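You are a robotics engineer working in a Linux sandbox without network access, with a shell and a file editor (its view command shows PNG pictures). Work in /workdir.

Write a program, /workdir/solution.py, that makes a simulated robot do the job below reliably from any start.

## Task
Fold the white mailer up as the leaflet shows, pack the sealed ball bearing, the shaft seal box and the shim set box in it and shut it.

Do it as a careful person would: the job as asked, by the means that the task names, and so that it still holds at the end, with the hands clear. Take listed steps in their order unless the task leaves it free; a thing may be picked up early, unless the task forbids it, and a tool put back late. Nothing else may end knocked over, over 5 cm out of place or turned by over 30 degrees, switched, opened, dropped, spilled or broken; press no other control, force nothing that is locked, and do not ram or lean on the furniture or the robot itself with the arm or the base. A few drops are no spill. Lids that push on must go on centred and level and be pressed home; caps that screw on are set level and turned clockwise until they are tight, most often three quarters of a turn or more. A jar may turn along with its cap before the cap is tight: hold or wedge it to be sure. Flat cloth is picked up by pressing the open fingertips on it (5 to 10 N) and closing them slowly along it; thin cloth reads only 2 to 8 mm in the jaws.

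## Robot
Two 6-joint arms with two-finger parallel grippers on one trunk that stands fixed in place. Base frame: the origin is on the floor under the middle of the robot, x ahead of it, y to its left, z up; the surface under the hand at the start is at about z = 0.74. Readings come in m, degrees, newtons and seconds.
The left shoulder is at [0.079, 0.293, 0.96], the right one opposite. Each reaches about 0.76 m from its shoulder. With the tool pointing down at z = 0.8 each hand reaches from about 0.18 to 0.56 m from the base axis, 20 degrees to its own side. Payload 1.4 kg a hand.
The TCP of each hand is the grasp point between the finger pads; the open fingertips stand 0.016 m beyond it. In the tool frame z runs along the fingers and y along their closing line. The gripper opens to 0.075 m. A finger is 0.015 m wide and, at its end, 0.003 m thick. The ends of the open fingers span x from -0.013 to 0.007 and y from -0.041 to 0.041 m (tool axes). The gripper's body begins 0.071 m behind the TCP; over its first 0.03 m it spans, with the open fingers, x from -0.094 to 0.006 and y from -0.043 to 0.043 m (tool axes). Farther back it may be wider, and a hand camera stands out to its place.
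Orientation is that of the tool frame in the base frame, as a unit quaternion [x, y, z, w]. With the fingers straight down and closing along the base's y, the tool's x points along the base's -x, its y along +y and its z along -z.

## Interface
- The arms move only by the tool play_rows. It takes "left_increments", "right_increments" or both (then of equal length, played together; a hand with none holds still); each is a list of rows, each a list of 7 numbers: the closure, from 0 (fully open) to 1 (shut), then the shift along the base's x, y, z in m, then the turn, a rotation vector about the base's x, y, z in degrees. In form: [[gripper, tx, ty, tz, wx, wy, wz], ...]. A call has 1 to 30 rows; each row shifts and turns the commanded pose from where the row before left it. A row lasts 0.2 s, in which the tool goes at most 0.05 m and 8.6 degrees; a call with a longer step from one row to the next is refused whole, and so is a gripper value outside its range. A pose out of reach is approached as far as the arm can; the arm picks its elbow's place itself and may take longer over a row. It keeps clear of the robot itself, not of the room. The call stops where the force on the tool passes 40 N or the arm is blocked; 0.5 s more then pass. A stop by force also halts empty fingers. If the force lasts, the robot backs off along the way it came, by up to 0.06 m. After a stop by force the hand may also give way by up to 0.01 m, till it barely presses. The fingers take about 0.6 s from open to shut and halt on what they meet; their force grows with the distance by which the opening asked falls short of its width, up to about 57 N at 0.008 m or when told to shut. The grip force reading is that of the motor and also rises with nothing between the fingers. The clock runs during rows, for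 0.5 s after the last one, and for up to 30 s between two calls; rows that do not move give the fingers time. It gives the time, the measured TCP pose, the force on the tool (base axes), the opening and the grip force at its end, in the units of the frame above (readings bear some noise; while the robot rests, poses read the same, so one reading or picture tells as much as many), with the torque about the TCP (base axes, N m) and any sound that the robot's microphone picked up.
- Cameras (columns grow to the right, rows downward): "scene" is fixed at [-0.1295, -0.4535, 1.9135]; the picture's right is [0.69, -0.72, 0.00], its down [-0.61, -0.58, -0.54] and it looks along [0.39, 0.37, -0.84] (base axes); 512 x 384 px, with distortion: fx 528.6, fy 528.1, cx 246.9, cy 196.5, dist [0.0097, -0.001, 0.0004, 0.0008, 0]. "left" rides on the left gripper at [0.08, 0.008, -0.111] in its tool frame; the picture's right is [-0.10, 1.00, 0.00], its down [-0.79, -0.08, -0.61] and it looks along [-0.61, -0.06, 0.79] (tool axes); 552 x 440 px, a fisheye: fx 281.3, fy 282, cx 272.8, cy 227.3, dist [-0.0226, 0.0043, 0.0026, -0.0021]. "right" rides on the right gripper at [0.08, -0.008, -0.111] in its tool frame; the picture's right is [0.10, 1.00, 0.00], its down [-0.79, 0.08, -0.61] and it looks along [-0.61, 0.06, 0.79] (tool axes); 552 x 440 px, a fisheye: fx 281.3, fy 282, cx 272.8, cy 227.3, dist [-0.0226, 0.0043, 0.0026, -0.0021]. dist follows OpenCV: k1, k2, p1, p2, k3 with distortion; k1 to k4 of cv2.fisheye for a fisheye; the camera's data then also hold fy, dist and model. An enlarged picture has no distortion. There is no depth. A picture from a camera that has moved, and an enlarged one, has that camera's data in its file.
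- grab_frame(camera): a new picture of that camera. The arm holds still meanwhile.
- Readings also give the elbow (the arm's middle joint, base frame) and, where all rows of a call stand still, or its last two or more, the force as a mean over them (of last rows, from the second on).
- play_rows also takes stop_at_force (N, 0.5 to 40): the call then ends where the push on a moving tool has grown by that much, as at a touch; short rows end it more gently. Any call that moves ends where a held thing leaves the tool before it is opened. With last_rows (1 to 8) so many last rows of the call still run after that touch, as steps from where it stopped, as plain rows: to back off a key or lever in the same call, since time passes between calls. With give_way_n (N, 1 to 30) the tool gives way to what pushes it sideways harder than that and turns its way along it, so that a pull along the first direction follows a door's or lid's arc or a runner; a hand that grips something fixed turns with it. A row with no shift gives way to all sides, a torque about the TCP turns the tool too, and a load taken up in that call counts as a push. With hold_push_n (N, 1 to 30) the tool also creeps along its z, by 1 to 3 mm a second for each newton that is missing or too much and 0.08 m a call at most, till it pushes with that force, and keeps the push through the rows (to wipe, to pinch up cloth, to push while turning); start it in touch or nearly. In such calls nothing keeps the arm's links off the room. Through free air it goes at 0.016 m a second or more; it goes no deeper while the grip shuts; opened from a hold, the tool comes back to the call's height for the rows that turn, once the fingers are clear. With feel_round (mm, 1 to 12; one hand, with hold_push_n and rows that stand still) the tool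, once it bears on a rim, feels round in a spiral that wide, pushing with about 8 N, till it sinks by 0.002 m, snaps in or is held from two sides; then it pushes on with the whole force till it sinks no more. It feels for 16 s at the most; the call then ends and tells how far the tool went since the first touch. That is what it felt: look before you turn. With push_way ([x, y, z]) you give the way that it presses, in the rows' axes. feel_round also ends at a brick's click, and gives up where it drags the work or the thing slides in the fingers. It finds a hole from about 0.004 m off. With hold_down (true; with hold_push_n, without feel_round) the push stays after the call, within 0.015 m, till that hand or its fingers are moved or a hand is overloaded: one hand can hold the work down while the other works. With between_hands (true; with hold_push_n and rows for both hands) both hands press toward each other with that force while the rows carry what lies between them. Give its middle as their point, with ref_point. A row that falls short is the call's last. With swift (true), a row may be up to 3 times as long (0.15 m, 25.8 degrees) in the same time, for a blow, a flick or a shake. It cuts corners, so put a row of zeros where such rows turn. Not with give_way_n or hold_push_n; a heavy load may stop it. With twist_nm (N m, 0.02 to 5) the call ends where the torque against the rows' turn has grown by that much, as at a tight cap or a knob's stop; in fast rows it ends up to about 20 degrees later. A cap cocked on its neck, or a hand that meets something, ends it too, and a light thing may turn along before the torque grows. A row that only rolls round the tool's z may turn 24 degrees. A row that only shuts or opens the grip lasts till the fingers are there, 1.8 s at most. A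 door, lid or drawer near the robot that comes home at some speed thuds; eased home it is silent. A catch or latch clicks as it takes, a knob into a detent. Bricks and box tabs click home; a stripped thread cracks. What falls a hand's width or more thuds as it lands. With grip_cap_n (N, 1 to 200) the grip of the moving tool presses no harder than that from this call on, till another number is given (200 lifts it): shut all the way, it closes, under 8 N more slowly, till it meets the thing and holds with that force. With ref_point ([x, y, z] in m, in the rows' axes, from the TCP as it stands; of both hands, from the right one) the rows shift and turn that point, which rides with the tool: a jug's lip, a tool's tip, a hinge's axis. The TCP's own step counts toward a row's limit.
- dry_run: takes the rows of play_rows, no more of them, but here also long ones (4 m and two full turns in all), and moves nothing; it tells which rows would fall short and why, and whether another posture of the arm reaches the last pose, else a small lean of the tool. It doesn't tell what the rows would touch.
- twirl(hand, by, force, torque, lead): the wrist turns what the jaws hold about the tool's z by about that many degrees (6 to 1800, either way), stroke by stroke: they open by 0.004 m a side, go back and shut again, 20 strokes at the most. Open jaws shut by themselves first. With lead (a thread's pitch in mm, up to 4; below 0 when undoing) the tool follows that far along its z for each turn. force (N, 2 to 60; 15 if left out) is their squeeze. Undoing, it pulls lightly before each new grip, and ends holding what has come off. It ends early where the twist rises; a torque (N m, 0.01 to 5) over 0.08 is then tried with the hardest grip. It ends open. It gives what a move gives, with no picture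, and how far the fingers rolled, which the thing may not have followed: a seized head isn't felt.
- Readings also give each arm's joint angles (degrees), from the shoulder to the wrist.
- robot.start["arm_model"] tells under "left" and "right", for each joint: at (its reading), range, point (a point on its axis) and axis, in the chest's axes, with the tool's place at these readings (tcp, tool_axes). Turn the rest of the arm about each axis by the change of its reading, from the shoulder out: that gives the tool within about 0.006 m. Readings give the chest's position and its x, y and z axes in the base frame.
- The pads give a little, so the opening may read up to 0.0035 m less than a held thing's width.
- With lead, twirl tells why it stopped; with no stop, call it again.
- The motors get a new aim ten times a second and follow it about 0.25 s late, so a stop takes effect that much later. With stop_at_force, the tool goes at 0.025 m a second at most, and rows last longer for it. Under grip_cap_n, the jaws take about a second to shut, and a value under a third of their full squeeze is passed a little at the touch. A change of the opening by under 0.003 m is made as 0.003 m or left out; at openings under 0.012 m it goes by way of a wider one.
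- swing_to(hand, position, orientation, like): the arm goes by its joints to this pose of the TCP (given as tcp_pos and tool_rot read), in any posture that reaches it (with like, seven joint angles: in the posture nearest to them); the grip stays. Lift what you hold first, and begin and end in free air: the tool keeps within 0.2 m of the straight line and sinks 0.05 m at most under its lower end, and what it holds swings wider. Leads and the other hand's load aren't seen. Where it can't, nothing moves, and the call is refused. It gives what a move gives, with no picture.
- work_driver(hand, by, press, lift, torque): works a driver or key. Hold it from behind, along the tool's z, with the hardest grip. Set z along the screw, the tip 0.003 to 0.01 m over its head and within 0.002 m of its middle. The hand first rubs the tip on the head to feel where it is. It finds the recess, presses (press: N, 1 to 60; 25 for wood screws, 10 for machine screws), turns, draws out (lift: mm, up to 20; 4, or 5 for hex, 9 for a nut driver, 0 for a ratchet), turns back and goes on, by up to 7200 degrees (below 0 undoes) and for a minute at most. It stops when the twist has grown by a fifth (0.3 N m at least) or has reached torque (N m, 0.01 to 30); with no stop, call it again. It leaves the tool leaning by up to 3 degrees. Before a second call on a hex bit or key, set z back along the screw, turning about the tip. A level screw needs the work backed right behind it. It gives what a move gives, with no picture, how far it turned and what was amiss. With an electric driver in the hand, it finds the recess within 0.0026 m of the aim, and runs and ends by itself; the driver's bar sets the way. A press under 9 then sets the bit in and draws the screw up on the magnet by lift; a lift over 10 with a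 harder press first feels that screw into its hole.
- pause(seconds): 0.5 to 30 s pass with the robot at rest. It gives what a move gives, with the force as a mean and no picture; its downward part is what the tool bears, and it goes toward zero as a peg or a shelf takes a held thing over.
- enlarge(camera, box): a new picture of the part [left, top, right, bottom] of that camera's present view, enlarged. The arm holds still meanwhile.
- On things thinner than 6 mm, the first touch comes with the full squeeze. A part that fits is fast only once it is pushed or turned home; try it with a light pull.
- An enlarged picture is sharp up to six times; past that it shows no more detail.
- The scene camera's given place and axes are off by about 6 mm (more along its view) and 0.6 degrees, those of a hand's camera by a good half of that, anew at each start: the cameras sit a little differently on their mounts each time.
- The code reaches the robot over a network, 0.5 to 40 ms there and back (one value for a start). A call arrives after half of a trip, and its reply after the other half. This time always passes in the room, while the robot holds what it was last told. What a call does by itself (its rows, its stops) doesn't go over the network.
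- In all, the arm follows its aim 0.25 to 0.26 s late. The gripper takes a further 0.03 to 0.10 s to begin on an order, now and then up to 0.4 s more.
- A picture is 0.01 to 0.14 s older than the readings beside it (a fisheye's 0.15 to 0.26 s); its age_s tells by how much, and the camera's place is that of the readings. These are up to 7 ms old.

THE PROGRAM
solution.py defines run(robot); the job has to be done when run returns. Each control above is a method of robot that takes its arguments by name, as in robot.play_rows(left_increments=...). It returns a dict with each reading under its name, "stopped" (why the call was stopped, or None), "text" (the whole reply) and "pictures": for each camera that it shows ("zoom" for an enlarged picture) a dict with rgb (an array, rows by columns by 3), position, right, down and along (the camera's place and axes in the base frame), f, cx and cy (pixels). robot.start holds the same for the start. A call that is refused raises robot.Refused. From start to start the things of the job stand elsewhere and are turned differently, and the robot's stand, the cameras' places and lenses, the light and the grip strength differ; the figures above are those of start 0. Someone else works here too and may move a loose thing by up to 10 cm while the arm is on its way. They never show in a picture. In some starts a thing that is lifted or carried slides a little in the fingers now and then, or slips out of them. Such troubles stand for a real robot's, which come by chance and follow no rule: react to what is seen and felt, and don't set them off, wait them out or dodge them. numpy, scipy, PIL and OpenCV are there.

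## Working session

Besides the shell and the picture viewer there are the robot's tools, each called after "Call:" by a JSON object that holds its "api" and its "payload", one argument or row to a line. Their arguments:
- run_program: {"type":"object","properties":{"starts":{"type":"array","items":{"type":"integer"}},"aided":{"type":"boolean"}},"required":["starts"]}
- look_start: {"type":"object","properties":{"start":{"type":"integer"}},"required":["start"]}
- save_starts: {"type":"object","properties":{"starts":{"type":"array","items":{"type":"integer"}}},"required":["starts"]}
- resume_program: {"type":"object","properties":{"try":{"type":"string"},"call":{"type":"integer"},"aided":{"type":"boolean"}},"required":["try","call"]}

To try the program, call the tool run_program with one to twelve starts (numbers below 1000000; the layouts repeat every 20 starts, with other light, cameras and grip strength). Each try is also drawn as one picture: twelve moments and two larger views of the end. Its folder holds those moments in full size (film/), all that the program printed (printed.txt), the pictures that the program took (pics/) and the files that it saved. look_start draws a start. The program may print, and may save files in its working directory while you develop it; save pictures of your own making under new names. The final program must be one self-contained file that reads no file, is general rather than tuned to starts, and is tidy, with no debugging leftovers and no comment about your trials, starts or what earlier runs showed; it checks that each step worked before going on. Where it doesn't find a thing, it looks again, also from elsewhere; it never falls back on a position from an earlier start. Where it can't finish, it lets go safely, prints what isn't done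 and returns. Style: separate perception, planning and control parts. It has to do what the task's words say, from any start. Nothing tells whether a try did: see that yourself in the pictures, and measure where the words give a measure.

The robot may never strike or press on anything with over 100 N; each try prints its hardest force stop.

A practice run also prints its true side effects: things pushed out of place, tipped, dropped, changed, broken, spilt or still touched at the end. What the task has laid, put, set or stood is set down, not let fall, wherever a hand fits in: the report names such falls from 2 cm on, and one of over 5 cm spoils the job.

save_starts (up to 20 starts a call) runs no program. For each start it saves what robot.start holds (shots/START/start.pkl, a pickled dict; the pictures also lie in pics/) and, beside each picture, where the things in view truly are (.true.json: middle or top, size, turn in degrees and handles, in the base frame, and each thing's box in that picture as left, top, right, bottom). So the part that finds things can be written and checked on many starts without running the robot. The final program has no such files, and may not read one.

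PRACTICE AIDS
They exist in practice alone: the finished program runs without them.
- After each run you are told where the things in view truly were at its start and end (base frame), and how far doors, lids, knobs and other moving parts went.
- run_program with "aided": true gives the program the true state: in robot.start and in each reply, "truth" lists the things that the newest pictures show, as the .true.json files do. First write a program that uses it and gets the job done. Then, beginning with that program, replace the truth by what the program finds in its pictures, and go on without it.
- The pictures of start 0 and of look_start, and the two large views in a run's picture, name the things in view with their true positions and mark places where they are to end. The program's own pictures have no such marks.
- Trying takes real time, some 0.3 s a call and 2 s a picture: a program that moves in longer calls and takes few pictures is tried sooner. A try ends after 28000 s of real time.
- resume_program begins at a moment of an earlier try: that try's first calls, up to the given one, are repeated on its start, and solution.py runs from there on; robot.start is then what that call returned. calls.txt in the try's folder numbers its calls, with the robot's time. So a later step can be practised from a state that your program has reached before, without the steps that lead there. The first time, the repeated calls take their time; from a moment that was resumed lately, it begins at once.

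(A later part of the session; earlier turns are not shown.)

```bash
cd /workdir && wc -l src/*.py && cat src/d_arms.py
```

```text
  265 src/a_geometry.py
  374 src/b_sight.py
  439 src/c_plan.py
  240 src/d_arms.py
   95 src/e_eyes.py
  458 src/f_job.py
 1871 total
# ======================================================================================
# Control
# ======================================================================================


class Trouble(Exception):
    """A step that did not work and cannot be mended."""


class Arm:
    """What one arm is asked to do, and the corrections that make it do so."""

    def __init__(self, hand, start):
        self.hand = hand
        self.chain = Chain(start["arm_model"][hand], np.array(start["chest position"]))
        self.errors = Errors(self.chain)
        self.gap = OPEN
        self.lost = False
        self.restart(start)

    def restart(self, reply):
        """Takes up the arm where it stands."""
        self.q = read_joints(reply, self.hand)
        self.command = read_pose(reply, self.hand)
        self.side = np.zeros(6)
        self.trim = np.zeros(6)
        self.load = NO_LOAD
        self.trail = []

    def rewind(self, command, q, load, gap):
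        """Takes up the arm at a row that it could not quite reach."""
        self.command, self.q, self.load, self.gap, self.lost = command, q, load, gap, True

    def true_pose(self, q):
        return self.errors.true_pose(q, self.chain.sag(q, self.load))

    def joints_for(self, goal, near, load=NO_LOAD):
        return self.errors.joints_for(goal, near, self.chain.sag(near, load))

    def give(self, load):
        """How far a load would move the free hand."""
        jac = self.chain.jacobian(self.q)[1]
        return jac[:3] @ (jac.T @ load * (1 / STIFFNESS + FLEX))

    def step_to(self, q, load):
        """The commands that bring the joints to q against their friction, with a load on the tool."""
        side = np.clip(self.side + (q - self.q) / np.radians(0.15), -1, 1)
        self.trim = self.trim * (1 - abs(side - self.side) / 3)
        self.q, self.load, self.side = q, load, side
        weight, work = self.chain.torques(q, load)
        aim = q + (FRICTION + GEAR_FRICTION * abs(weight - work)) * side - DROOP * weight + self.trim + work / STIFFNESS
        goal = self.chain.forward(np.clip(aim, self.chain.limits[:, 0] + 0.01, self.chain.limits[:, 1] - 0.01))
        distance, angle = apart(self.command, goal)
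        count = int(max(distance / 0.048, angle / 8.4)) + 1
        start, rows = self.command, []
        for i in range(count):
            aim = blend(start, goal, (i + 1) / count)
            turn = np.degrees(log_rot(aim[:3, :3] @ self.command[:3, :3].T))
            rows.append([np.clip(1 - self.gap / OPEN, 0, 1), *(aim[:3, 3] - self.command[:3, 3]), *turn])
            self.command = aim
            self.trail.append((aim, q, load, self.gap))
        return rows

    def rows_for(self, ways):
        rows = []
        for way in ways:
            start, q, gap, load = self.true_pose(self.q), self.q, self.gap, self.load
            goal = start if way.pose is None else way.pose
            new_gap = gap if way.gap is None else way.gap
            new_load = load if way.load is None else way.load
            distance, angle = apart(start, goal)
            count = int(np.ceil(max(distance / (way.step * MM), angle / 6.5, way.rows, 1) - 0.05))
            if way.free:
                end = self.joints_for(goal, self.seed_for(goal))[0]
                count = max(count, int(np.ceil(abs(end - q).max() / np.radians(6.5))))
            for i in range(1, count + 1):
                t = i / count
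                self.gap = gap + (new_gap - gap) * t
                share = load + (new_load - load) * t
                if way.free:
                    self.trim = self.trim * (1 - t)
                    joints = q + (end - q) * t
                else:
                    joints = self.joints_for(blend(start, goal, t), self.q, share)[0]
                rows += self.step_to(joints, share)
        return rows

    def retrace(self, trail):
        """The rows that take up the rest of a path that was cut short."""
        rows = []
        for _, q, load, self.gap in trail:
            rows += self.step_to(q, load)
        return rows

    def strain(self, goal):
        """How ill a pose suits the arm: out of reach, near a joint's end, or with the camera at the robot's plank."""
        q, miss = self.joints_for(goal, self.seed_for(goal))
        room = np.degrees(np.minimum(q - self.chain.limits[:, 0], self.chain.limits[:, 1] - q))
        plank = apply(goal, [[0.096, 0, -0.124], [-0.094, 0, -0.088]])[:, 0].min() < 0.18
        stretch = np.maximum(0, 1 - room[2] / 35)
        return miss / MM + np.maximum(0, 1 - room / 15).sum() + stretch + abs(q[5]) / 10 + 10 * plank

    def seed_for(self, goal):
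        """The posture from which the goal is reached best."""
        seeds = [np.r_[self.chain.home[:5], roll] for roll in np.radians([-80, 0, 80])]
        return min((self.chain.solve(goal, seed) for seed in seeds), key=lambda found: round(found[1], 4))[0]


class Arms:
    """Moves both arms along paths of true poses."""

    def __init__(self, robot):
        self.robot = robot
        self.reply = robot.start
        self.clicks = 0
        self.arm = {hand: Arm(hand, robot.start) for hand in HANDS}

    def where(self, hand):
        return self.arm[hand].true_pose(read_joints(self.reply, hand))

    def aim(self, hand):
        return self.arm[hand].true_pose(self.arm[hand].q)

    def opening(self, hand):
        return self.reply[hand + "_gripper_width"] / MM

    def move(self, paths, **options):
        """Plays a list of ways for each hand, both at once."""
        return self.play({hand: self.arm[hand].rows_for(ways) for hand, ways in paths.items()}, **options)

    def play(self, rows, carrying=False, **options):
        """Plays rows, and tells whether all of them ran.

        It goes on after a row that falls a little short, and, unless a part is carried, after card has left the jaws."""
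        count = max(len(part) for part in rows.values())
        trails = {hand: self.arm[hand].trail[-len(part):] for hand, part in rows.items()}
        for hand, part in rows.items():
            self.arm[hand].trail = []
            part += [[part[-1][0], 0, 0, 0, 0, 0, 0]] * (count - len(part))
        for first in range(0, count, 30):
            chunk = {hand + "_increments": [[float(x) for x in row] for row in part[first:first + 30]]
                     for hand, part in rows.items()}
            self.reply = self.robot.play_rows(**chunk, **options)
            self.clicks += str(self.reply.get("heard")).count("click")
            short = re.search(r"out of reach.*?row (\d+)(?:.*?short by ([\d.]+) m)?", self.reply["text"])
            if self.reply["stopped"]:
                row = re.search(r"row (\d+)", self.reply["text"])
                done = min(first + (int(row[1]) if row else 30), count - 1)
                for arm in self.arm.values():
                    arm.restart(self.reply)
                    arm.lost = True
                go_on = not carrying and "left the tool" in self.reply["stopped"]
            elif short:
                done = first + int(short[1])
                for hand, trail in trails.items():
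                    self.arm[hand].rewind(*trail[min(done, len(trail)) - 1])
                go_on = float(short[2] or 1) < 0.01
            else:
                continue
            if not go_on or done == count:
                return go_on
            return self.play({hand: self.arm[hand].retrace(trail[min(done, len(trail) - 1):]) for hand, trail in trails.items()},
                             carrying=carrying, **options)
        return True

    def follow(self, hand, ways, chunk=3, hold=0, stray=np.inf):
        """Plays a path against creases in short calls, and holds its end for some seconds.

        While the hand lags, the planned load is scaled up and the aim runs ahead; far behind, the path waits."""
        effort, lead, ahead = 1.0, 0.0, Z
        places = [apply(p, np.array(TIP) * MM) for p in [self.aim(hand)] + [way.pose for way in ways]]
        legs = []
        for way, step in zip(ways, np.diff(places, axis=0)):
            ahead = unit(step) if np.linalg.norm(step) > 0.5 * MM else ahead
            legs.append((way, ahead))
        parts = [legs[i:i + chunk] for i in range(0, len(legs), chunk)]
        for part in parts + [[(ways[-1]._replace(rows=7), ahead)]] * round(hold / 2):
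            for _ in range(4):
                aims = [way._replace(pose=pose(place=lead * MM * ahead) @ way.pose, load=way.load * effort) for way, ahead in part]
                if not self.move({hand: aims}):
                    return False
                way, ahead = part[-1]
                miss = apply(way.pose - self.where(hand), np.array(TIP) * MM) / MM
                lag = miss @ ahead
                if -miss @ unit(way.load[:3] + 1e-6 * Z) > stray:
                    return False
                swing = 0.3 * self.arm[hand].give(way.load) @ ahead / MM
                gain = 0.6 * lag / (swing ** 2 + 3 ** 2)
                effort = np.clip(effort + gain * 0.3 * swing, 0.5, 2.2)
                lead = np.clip(lead + gain * 3 ** 2, -10, 12)
                part = [(way._replace(rows=2), ahead)]
                if lag < 9:
                    break
            else:
                return False
        return True

    def track(self, hand, ways, axes):
        """Plays a path whose loads are guesses: along some axes they are corrected by what the fingertips miss."""
        arm, more = self.arm[hand], np.zeros(6)
        for first in range(0, len(ways), 2):
            self.move({hand: [way._replace(load=way.load + more) for way in ways[first:first + 2]]})
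            miss = apply(self.aim(hand) - self.where(hand), np.array(TIP) * MM)
            give = np.column_stack([arm.give(load) for load in np.eye(6)[axes]])
            more[axes] = np.clip(more[axes] + 0.6 * np.linalg.solve(give[axes], miss[axes]), -7, 7)

    def resume(self, hand):
        """Makes the command of a free hand known again after a call was cut short."""
        arm = self.arm[hand]
        if not arm.lost:
            return
        standing = self.reply
        try:
            self.reply = self.robot.swing_to(hand=hand, position=standing[hand + "_tcp_pos"],
                                             orientation=standing[hand + "_tool_rot"], like=standing[hand + "_joint angles"])
        except self.robot.Refused:
            return
        arm.restart(standing)
        arm.lost = False

    def settle(self, *hands, within=1.5):
        """Trims the joints of free hands till they stand where they are meant to."""
        for _ in range(3):
            rows = {}
            for hand in hands:
                arm = self.arm[hand]
                if np.linalg.norm(apply(self.where(hand) - self.aim(hand), np.array(TIP) * MM)) < within * MM:
                    continue
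                miss = arm.q - read_joints(self.reply, hand)
                off = abs(miss) >= np.radians(0.17)
                pulling = np.sign(miss) * arm.side > 0.99
                arm.trim = arm.trim + np.where(off, miss * np.where(pulling, 0.9, 0.3), 0)
                arm.side = np.where(off, np.sign(miss), arm.side)
                rows[hand] = arm.step_to(arm.q, arm.load) + arm.step_to(arm.q, arm.load)
            if not rows:
                return
            self.play(rows)

    def wait(self, seconds):
        self.reply = self.robot.pause(seconds=seconds)
```

```bash
cd /workdir && cat src/f_job.py | head -520
```

```text
PARK = {hand: Station(np.eye(4), hand).pose(tool(30, 10), [320, -345, 960]) for hand in HANDS}
SLANT = tool(90, 30)
SET_TIME = 6
NIP = 15
HIGH = 170
FULL_GRIP = 200
TRIES = 3
SIDE_WALL = ("outer wall", "wall top", "inner wall")


class Hands:
    """Moves that all steps of the job share."""

    def __init__(self, arms, eyes):
        self.arms = arms
        self.eyes = eyes

    def station(self, hand):
        return Station(self.eyes.frame, hand)

    def route(self, hand, way, height=105):
        """The ways up from where the hand is, across above that height (mm) and down to a pose."""
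        level = TABLE + height * MM
        up, over = self.arms.aim(hand).copy(), way.pose.copy()
        for p in (up, over):
            p[2, 3] += max(0, level - apply(p, np.array(TIP) * MM)[2])
        ease = [Way(pose(place=[0, 0, min(rest, over[2, 3] - way.pose[2, 3])]) @ way.pose, step=step)
                for rest, step in ((0.025, 25), (0.008, 10), (0, 4))]
        return [Way(up, load=NO_LOAD), Way(over, gap=way.gap, free=True, step=40), *ease, Way(rows=2)]

    def travel(self, ways, height=105):
        """Brings free hands to the ends of these ways, and goes on once if the move is cut short."""
        for _ in range(2):
            arrived = self.arms.move({hand: self.route(hand, way, height) for hand, way in ways.items()})
            for hand in ways:
                self.arms.resume(hand)
            if arrived:
                return

    def go(self, ways, height=105):
        self.travel(ways, height)
        self.arms.settle(*ways)

    def park(self, *hands):
        self.travel({hand: Way(PARK[hand]) for hand in hands})

    def hold(self, hand, u, v, rot=SLANT, force=18, brace=0 * Z, other=None, height=105, z=CARD):
        """Presses the card down with one hand, while the other goes to its own start."""
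        above, press = self.station(hand).hold(u, v, rot, force, brace, z)
        self.go({hand: above, **({OTHER[hand]: other} if other else {})}, height)
        self.arms.move({hand: press})

    def hold_rim(self, hand, other, height):
        self.hold(hand, -45, -84, tool(0, 55), 12, other=other, height=height, z=RIM - 2)

    def let_go(self, *hands):
        self.arms.move({hand: [Way(load=NO_LOAD, rows=3), Way(raised(self.arms.aim(hand), 15), step=8)] for hand in hands})

    def relax(self, hand):
        """The ways that take the load off a hand where it stands, so that it does not jump when its jaws open."""
        return [Way(self.arms.where(hand), load=NO_LOAD, rows=3), Way(rows=2)]

    def drop_card(self, hand, gap=30, distance=45):
        """Opens the jaws and draws the fingers back along themselves."""
        back = self.arms.where(hand) @ pose(place=-distance * MM * Z)
        self.arms.move({hand: [*self.relax(hand), Way(gap=gap, rows=3), Way(back, step=12)]})

    def pinch(self, hand, way):
        """Shuts the jaws, and tells whether they have card between them."""
        self.arms.move({hand: [way]}, grip_cap_n=FULL_GRIP)
        return 0.9 < self.arms.opening(hand) < 7

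    def inspect(self, expect={}, vantage=None):
        """Looks at the mailer with both hands, if need be again from higher up."""
        rot, place = vantage or (VANTAGE if self.eyes.angles["right outer wall"] < 45 else LID_VANTAGE)
        for shift in ((0, 0, 0), (20, 0, 70), (-20, -40, 50)):
            self.travel({hand: self.station(hand).way(rot, np.add(place, shift), gap=OPEN) for hand in HANDS})
            if self.eyes.look(expect):
                return
        raise Trouble("the mailer was lost from sight")

    def repeat(self, step, least, *names):
        """Does a step till some panels rest at that angle or more."""
        for _ in range(2 * TRIES):
            if min(self.eyes.angles[name] for name in names) < least:
                step()
        for name in names:
            if self.eyes.angles[name] < least:
                raise Trouble(f"the {name} would not stay folded")

    def withdraw(self):
        """Takes the load off both hands, opens them and lifts them clear."""
        self.arms.move({hand: [*self.relax(hand), Way(gap=max(30, self.arms.opening(hand) + 8), rows=3)] for hand in HANDS},
                       grip_cap_n=FULL_GRIP)
        self.travel({hand: Way(PARK[hand], gap=OPEN) for hand in HANDS}, 220)


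class Packer(Hands):
    """Finds the parts, sets them aside and packs them."""

    def search(self, part):
        """Looks over the table with both hands till one sees the part."""
        for rot, place in SEARCH:
            self.travel({hand: Station(np.eye(4), hand).way(rot, place, gap=OPEN) for hand in HANDS}, HIGH)
            if any(self.eyes.sight(part, [self.eyes.view(self.eyes.shoot(hand))]) for hand in (part.hand, OTHER[part.hand])):
                return
        raise Trouble(f"the {part.name} is nowhere to be seen")

    def holds(self, part):
        return abs(self.arms.opening(part.hand) - part.size[1] + 1) < 5

    def pick(self, part):
        """Takes a part up, after a last look from right above it, and tells the grasp and its lean."""
        hand, arm = part.hand, self.arms.arm[part.hand]
        self.park(OTHER[hand])
        for _ in range(6):
            if part not in self.eyes.parts:
                self.search(part)
            others = self.eyes.others(part)
            guess, lean = min(grasps(part, self.eyes.parts.pop(part)),
                              key=lambda found: arm.strain(found[0]) + found[1] / 100 + crowding(found[0], others) / 5)
            self.go({hand: Way(raised(guess, 55), gap=OPEN)}, HIGH)
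            if not self.eyes.sight(part, [self.eyes.view(self.eyes.shoot(hand))]):
                continue
            grasp = min((found[0] for found in grasps(part, self.eyes.parts[part])), key=lambda p: apart(p, guess)[1])
            if apart(grasp, guess)[0] > 20 * MM or apart(grasp, guess)[1] > 15:
                continue
            self.arms.move({hand: [Way(raised(grasp, 22), step=12), Way(grasp, step=6), Way(rows=2)]})
            self.arms.settle(hand, within=2)
            self.arms.move({hand: [Way(gap=0), Way(rows=6)]}, grip_cap_n=part.squeeze)
            if self.holds(part) and self.carry(part, [Way(raised(grasp, CARRY), step=10)]):
                del self.eyes.parts[part]
                return grasp, lean
            self.arms.move({hand: [Way(gap=OPEN, rows=3), Way(raised(grasp, 55))]})
        raise Trouble(f"the {part.name} could not be picked up")

    def carry(self, part, ways):
        """Moves a part, and tells whether it is still in the jaws."""
        self.arms.move({part.hand: ways}, carrying=True)
        return self.holds(part)

    def put(self, part, over, down, up):
        """Carries a part over a place, sets it down and leaves it, and tells whether it stayed in the jaws till then."""
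        if not self.carry(part, over):
            return False
        self.arms.settle(part.hand, within=2)
        self.carry(part, down)
        self.arms.move({part.hand: [Way(gap=part.size[1] + 10), Way(rows=3), up]})
        return True

    def make_room(self, needed):
        """Sets aside the parts that lie on these plots of the table."""
        for part in PARTS:
            shoulder = self.arms.arm[part.hand].chain.points[0]
            for _ in range(TRIES):
                if part not in self.eyes.parts:
                    self.search(part)
                if not (under_part(part, self.eyes.parts[part], 2) & needed).any():
                    break
                grasp, lean = self.pick(part)
                place = free_place(part, lean, grasp[:3, 3], shoulder, needed, self.eyes.table, self.eyes.others(part))
                if self.put(part, *aside(lean, place)):
                    self.eyes.sight(part, [self.eyes.view(self.eyes.shoot(part.hand))])

    def pack(self, part):
        """Sets a part down in the box. One that slips out on the way is looked for and taken again."""
        for _ in range(4):
            self.put(part, *self.station(part.hand).set_down(part, *self.pick(part)))
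            self.inspect()
            if self.eyes.in_box(part):
                self.eyes.packed.add(part)
                self.eyes.parts.pop(part, None)
                return
        raise Trouble(f"the {part.name} could not be packed")


class Tray(Hands):
    """Lays the blank out and folds it into an open tray."""

    def survey(self):
        """Finds the blank, and looks at it from several sides to learn the arms' errors."""
        for height in (0, 30, 60):
            self.eyes.frame, sightings = None, []
            for rot, place in SURVEY:
                shift = pose(place=[0, 0 if self.eyes.frame is None else 0.6 * self.eyes.frame[1, 3], height * MM])
                self.arms.move({hand: [Way(Station(shift, hand).pose(rot, place), gap=OPEN, free=True, step=40), Way(rows=3)]
                                for hand in HANDS})
                for hand in HANDS:
                    self.arms.resume(hand)
                    shot = self.eyes.shoot(hand)
                    sightings.append((shot, self.eyes.sight_blank(shot)))
            if self.eyes.learn(sightings):
                return
        raise Trouble("the blank was not seen well enough")

    def bring(self, goal, slide_to):
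        """Slides the mailer till it is near a pose."""
        def near(distance, angle):
            return np.less(apart(self.eyes.frame, goal), (distance * MM, angle)).all()

        for _ in range(TRIES + 1):
            if not near(9, 3.5):
                slide_to(goal)
                self.inspect()
        if not near(30, 10):
            raise Trouble("the mailer would not slide into place")

    def tow(self, goal, hand="right"):
        """Slides the tray to a pose by its front wall."""
        self.park(OTHER[hand])
        self.go({hand: self.station(hand).on_front(80, gap=30)}, HIGH)
        self.arms.move({hand: [self.station(hand).on_front(step=10)]})
        if self.pinch(hand, Way(gap=0, rows=4)):
            self.arms.move({hand: [Station(frame, hand).on_front() for frame in between(self.eyes.frame, goal)] + [Way(rows=2)]})
            self.arms.settle(hand, within=3)
            self.eyes.frame = goal
        self.drop_card(hand)

    def drag(self, spots, goal):
        """Slides the blank to a pose under a fingertip of each hand, on the spot that suits its arm."""
        start = self.eyes.frame
        chosen = {hand: min(((*place, tool(yaw), 5) for place in spots for yaw in (-20, 20, 60)),
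                            key=lambda hold: sum(self.arms.arm[hand].strain(Station(frame, hand).hold(*hold)[0].pose)
                                                 for frame in (start, goal))) for hand in HANDS}
        holds = {hand: self.station(hand).hold(*chosen[hand]) for hand in HANDS}
        self.go({hand: holds[hand][0] for hand in HANDS})
        self.arms.move({hand: holds[hand][1] for hand in HANDS})
        self.arms.move({hand: slide(hand, between(start, goal), *chosen[hand]) for hand in HANDS})
        self.let_go(*HANDS)
        self.eyes.frame = goal

    def pry(self, hand, plan):
        """Pries a flat panel up, and tells whether it came. A finger that has lost the edge shoots ahead, and tries again."""
        beside, bear, rise, off = plan
        for _ in range(TRIES):
            self.arms.move({hand: bear})
            if self.arms.follow(hand, rise, stray=12):
                self.arms.move({hand: off})
                return True
            self.arms.move({hand: [Way(raised(self.arms.aim(hand), 20), load=NO_LOAD, rows=3)]})
            self.go({hand: beside}, 30)
        return False

    def raise_wing(self):
        """Stands the lid's right wing up as a handle."""
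        pry, under, over, away = self.station("right").wing_lift()
        lifted = self.eyes.angles["right lid wing"] > 16
        self.hold("left", 185, -60, tool(90, 38, 10), 17, 2.5 * V, under[0] if lifted else pry[0], 60)
        if lifted or self.pry("right", pry):
            self.arms.move({"right": under})
            self.arms.follow("right", over)
            self.arms.move({"right": away})
        self.let_go("left")
        self.inspect({"right lid wing": 52})

    def fold_back_wall(self, hand="right"):
        self.repeat(self.raise_wing, 28 if self.eyes.angles["back wall"] < 20 else 0, "right lid wing")
        reach, over, away = self.station(hand).back_fold(self.eyes.angles)
        self.hold(OTHER[hand], -18, -45, tool(90, 30, 10), other=reach[0], height=60)
        self.arms.move({hand: reach[1:]})
        self.arms.settle(hand)
        if self.pinch(hand, Way(gap=0, rows=3)) and self.arms.follow(hand, over, hold=SET_TIME):
            self.arms.move({hand: away})
        else:
            self.drop_card(hand)
        self.let_go(OTHER[hand])
        self.inspect({"back wall": 77, "lid": -60, "right lid wing": 42, "left back ear": -10, "right back ear": -10})

    def start_front_wall(self, hand="right"):
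        above, stand, nip, roll, off = self.station(hand).front_start()
        self.park(OTHER[hand])
        self.go({hand: above}, 60)
        self.arms.move({hand: stand})
        self.arms.move({hand: nip}, grip_cap_n=NIP)
        self.arms.move({hand: roll})
        self.arms.move({hand: off})
        self.inspect({"front wall": 19})

    def fold_front_wall(self, hand="right"):
        self.repeat(self.start_front_wall, 12, "front wall")
        under, over, away = self.station(hand).front_lift(self.eyes.angles["front wall"])
        self.hold(OTHER[hand], 20, -50, tool(90, 36), 23, -1.5 * U, under[0], 60)
        self.arms.move({hand: under[1:]}, grip_cap_n=FULL_GRIP)
        self.arms.follow(hand, over, hold=SET_TIME)
        self.arms.move({hand: away})
        self.let_go(OTHER[hand])
        self.inspect({"front wall": 85, "left front ear": -10, "right front ear": -10})

    def fold_ears(self, hand):
        angles = self.eyes.angles
        self.hold(OTHER[hand], 0, -195, tool(-10), 10)
        for wall in ("front", "back"):
            if angles[f"{hand} {wall} ear"] >= 72:
                continue
            reach, pinch, over, away = self.station(hand).ear_twist(wall, angles[wall + " wall"], angles[f"{hand} {wall} ear"])
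            self.go({hand: reach[0]}, 85)
            self.arms.move({hand: reach[1:]})
            if self.pinch(hand, pinch):
                self.arms.follow(hand, over, 8, 2)
                self.arms.move({hand: away})
            else:
                self.drop_card(hand)
        self.let_go(OTHER[hand])
        self.inspect({f"{hand} {wall} ear": 85 for wall in ("front", "back")})

    def fold_side(self, hand):
        self.repeat(partial(self.roll_side, hand), 80, hand + " inner wall")
        above, press = self.station(hand).side_press()
        self.park(OTHER[hand])
        self.go({hand: above}, 80)
        self.arms.move({hand: press}, grip_cap_n=FULL_GRIP)
        self.let_go(hand)
        walls = [f"{hand} {name}" for name in (*SIDE_WALL, "front ear", "back ear")]
        self.eyes.angles.update(dict.fromkeys([*walls, "front wall", "back wall"], 90))
        self.inspect({"lid": -61})

    def roll_side(self, hand):
        """Rolls a side wall in over its ears and locks it. One that gets away from the fingers is let spring back."""
        other, names = OTHER[hand], [f"{hand} {name}" for name in SIDE_WALL]
        pry, under, rise, sink, home, out = self.station(hand).side_roll()
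        lifted = sum(self.eyes.angles[name] for name in names) > 22
        self.hold(other, 0, -45, SLANT, 20, 2.5 * V, under[0] if lifted else pry[0])
        if not lifted and not self.pry(hand, pry):
            self.let_go(other)
            self.inspect(dict(zip(names, (4, 12, 2))))
            return
        self.arms.move({hand: under})
        turned = self.arms.follow(hand, rise) and self.outward(hand, self.arms.aim(hand)) + 7 > self.outward(hand, self.arms.where(hand))
        self.let_go(other)
        if turned:
            self.eyes.angles.update(dict.fromkeys(names, 90))
        if turned and self.turn_down(hand, sink, home):
            self.arms.move({hand: self.relax(hand) + out})
        else:
            self.drop_card(hand, OPEN, 80)
            self.inspect(dict(zip(names, (55, 50, 55) if turned else (42, 30, 10))))

    def outward(self, hand, place):
        """How far (mm) the fingertips of a pose are from the box's middle, toward the hand's own side."""
        return SIGN[hand] * apply(inverse(self.eyes.frame) @ place, np.array(TIP) * MM)[1] / MM

    def turn_down(self, hand, sink, home):
        """Turns the inner wall down into its slots. For the first side, the other hand stands the back wall upright."""
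        other, angles = OTHER[hand], self.eyes.angles
        reach, draw, away = self.station(other).steady(angles["back wall"], angles[other + " back ear"])
        first = angles[other + " inner wall"] < 90
        if first:
            self.go({other: reach[0]}, 85)
            self.arms.move({other: reach[1:] + draw})
        clicks = self.arms.clicks
        if self.arms.follow(hand, sink) and self.arms.move({hand: home}):
            for squeeze in (7.5, 10, 6, 13):
                if self.arms.clicks > clicks or not self.stroke(hand, squeeze):
                    break
        if first:
            self.arms.move({other: away})
        return self.arms.clicks > clicks

    def stroke(self, hand, squeeze):
        """Strokes the double wall downward to make its tabs click, and tells whether the jaws had the wall between them."""
        self.eyes.frame = self.eyes.frame @ pose(place=SIGN[hand] * (self.outward(hand, self.arms.where(hand)) - 95) * MM * V)
        rise, shut, down = self.station(hand).side_lock(squeeze)
        self.arms.move({hand: self.relax(hand) + rise})
        self.arms.move({hand: shut}, grip_cap_n=squeeze)
        return 7 < self.arms.opening(hand) < 12.5 and self.arms.move({hand: down})


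class Lid(Hands):
    """Folds the lid's wings and its tuck, and shuts it."""

    def twist_wing(self, side):
        """The hand on the wing's side can turn it only so far; the other hand does the rest."""
        name = side + " lid wing"
        hand, first, last, time = (side, 20, 136, 2) if self.eyes.angles[name] < 62 else (OTHER[side], 84, 147, SET_TIME)
        reach, pinch, over, away = self.station(side).wing_twist(self.eyes.angles, self.eyes.angles[name], first, last)
        self.park(OTHER[hand])
        self.go({hand: reach[0]}, HIGH)
        self.arms.move({hand: reach[1:]})
        if self.pinch(hand, pinch):
            self.arms.move({hand: over})
            self.arms.wait(time)
            self.arms.move({hand: away})
        else:
            self.drop_card(hand)
        self.inspect({name: round(0.58 * last), "lid": -60})

    def twist_tuck(self, hand="right"):
        beyond, draw, pinch, over, away = self.station(hand).tuck_twist(self.eyes.angles)
        self.hold_rim(OTHER[hand], beyond, HIGH)
        self.arms.move({hand: draw})
        if self.pinch(hand, pinch):
            self.arms.move({hand: over})
            self.arms.move({hand: away})
        else:
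            self.drop_card(hand)
        self.let_go(OTHER[hand])
        self.inspect({"lid": -14, "tuck": 60})

    def shut(self, hand="right"):
        other, angles = OTHER[hand], self.eyes.angles
        beyond, bend, enter, home = self.station(hand).lid_tuck(angles["back wall"] + angles["lid"], angles["tuck"])
        if angles["lid"] < 15:
            self.hold_rim(other, beyond, 240)
        else:
            self.go({hand: beyond}, 240)
        self.arms.track(hand, bend, [0, 2])
        self.let_go(other)
        self.arms.move({other: [self.station(other).way(*SHUT_VANTAGE, gap=OPEN)]})
        self.arms.track(hand, enter, [2])
        self.arms.move({hand: home})
        self.arms.wait(SET_TIME)
        self.let_go(hand)
        self.eyes.angles.update({side + " lid wing": 89 for side in HANDS})
        self.inspect({"lid": 88, "tuck": 78}, SHUT_VANTAGE)


class Job(Packer, Tray, Lid):
    """The steps of the leaflet, with the packing before the lid."""

    def lay_out(self):
        place = first_place(self.eyes.table)
        self.make_room(swept(self.eyes.frame, place) | wing_work(place) | tray_work(SECOND_PLACE))
        self.inspect()
        self.bring(place, partial(self.drag, [(-10, -140), (45, -140), (95, -122)]))

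    def move_on(self):
        self.make_room(swept(self.eyes.frame, SECOND_PLACE) | tray_work(SECOND_PLACE))
        self.bring(SECOND_PLACE, partial(self.drag, [(-10, -140)]))

    def steps(self):
        def fold(what, step, least, *names):
            return "fold " + what, partial(self.repeat, step, least, *names)

        return [("find the blank", self.survey), ("lay it out", self.lay_out),
                fold("the back wall", self.fold_back_wall, 66, "back wall"), ("move it on", self.move_on),
                fold("the front wall", self.fold_front_wall, 72, "front wall"),
                *(fold(f"the {side} ears", partial(self.fold_ears, side), 72, side + " front ear", side + " back ear") for side in HANDS[::-1]),
                *((f"fold the {side} wall", partial(self.fold_side, side)) for side in HANDS),
                *(("pack the " + part.name, partial(self.pack, part)) for part in PARTS),
                *(fold(f"the {side} wing", partial(self.twist_wing, side), 82, side + " lid wing") for side in HANDS),
                ("draw the tray near", partial(self.bring, LAST_PLACE, self.tow)),
                fold("the tuck", self.twist_tuck, 45, "tuck"), fold("the lid shut", self.shut, 81, "lid")]


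def run(robot):
    arms = Arms(robot)
    job = Job(arms, Eyes(arms))
    steps = job.steps()
    try:
        while steps:
            steps[0][1]()
            del steps[0]
        print("The mailer is packed and shut.")
    except (Trouble, robot.Refused) as trouble:
        print(f"Stopped, as {trouble}. Not done: " + ", ".join(name for name, _ in steps) + ".")
    job.withdraw()
```

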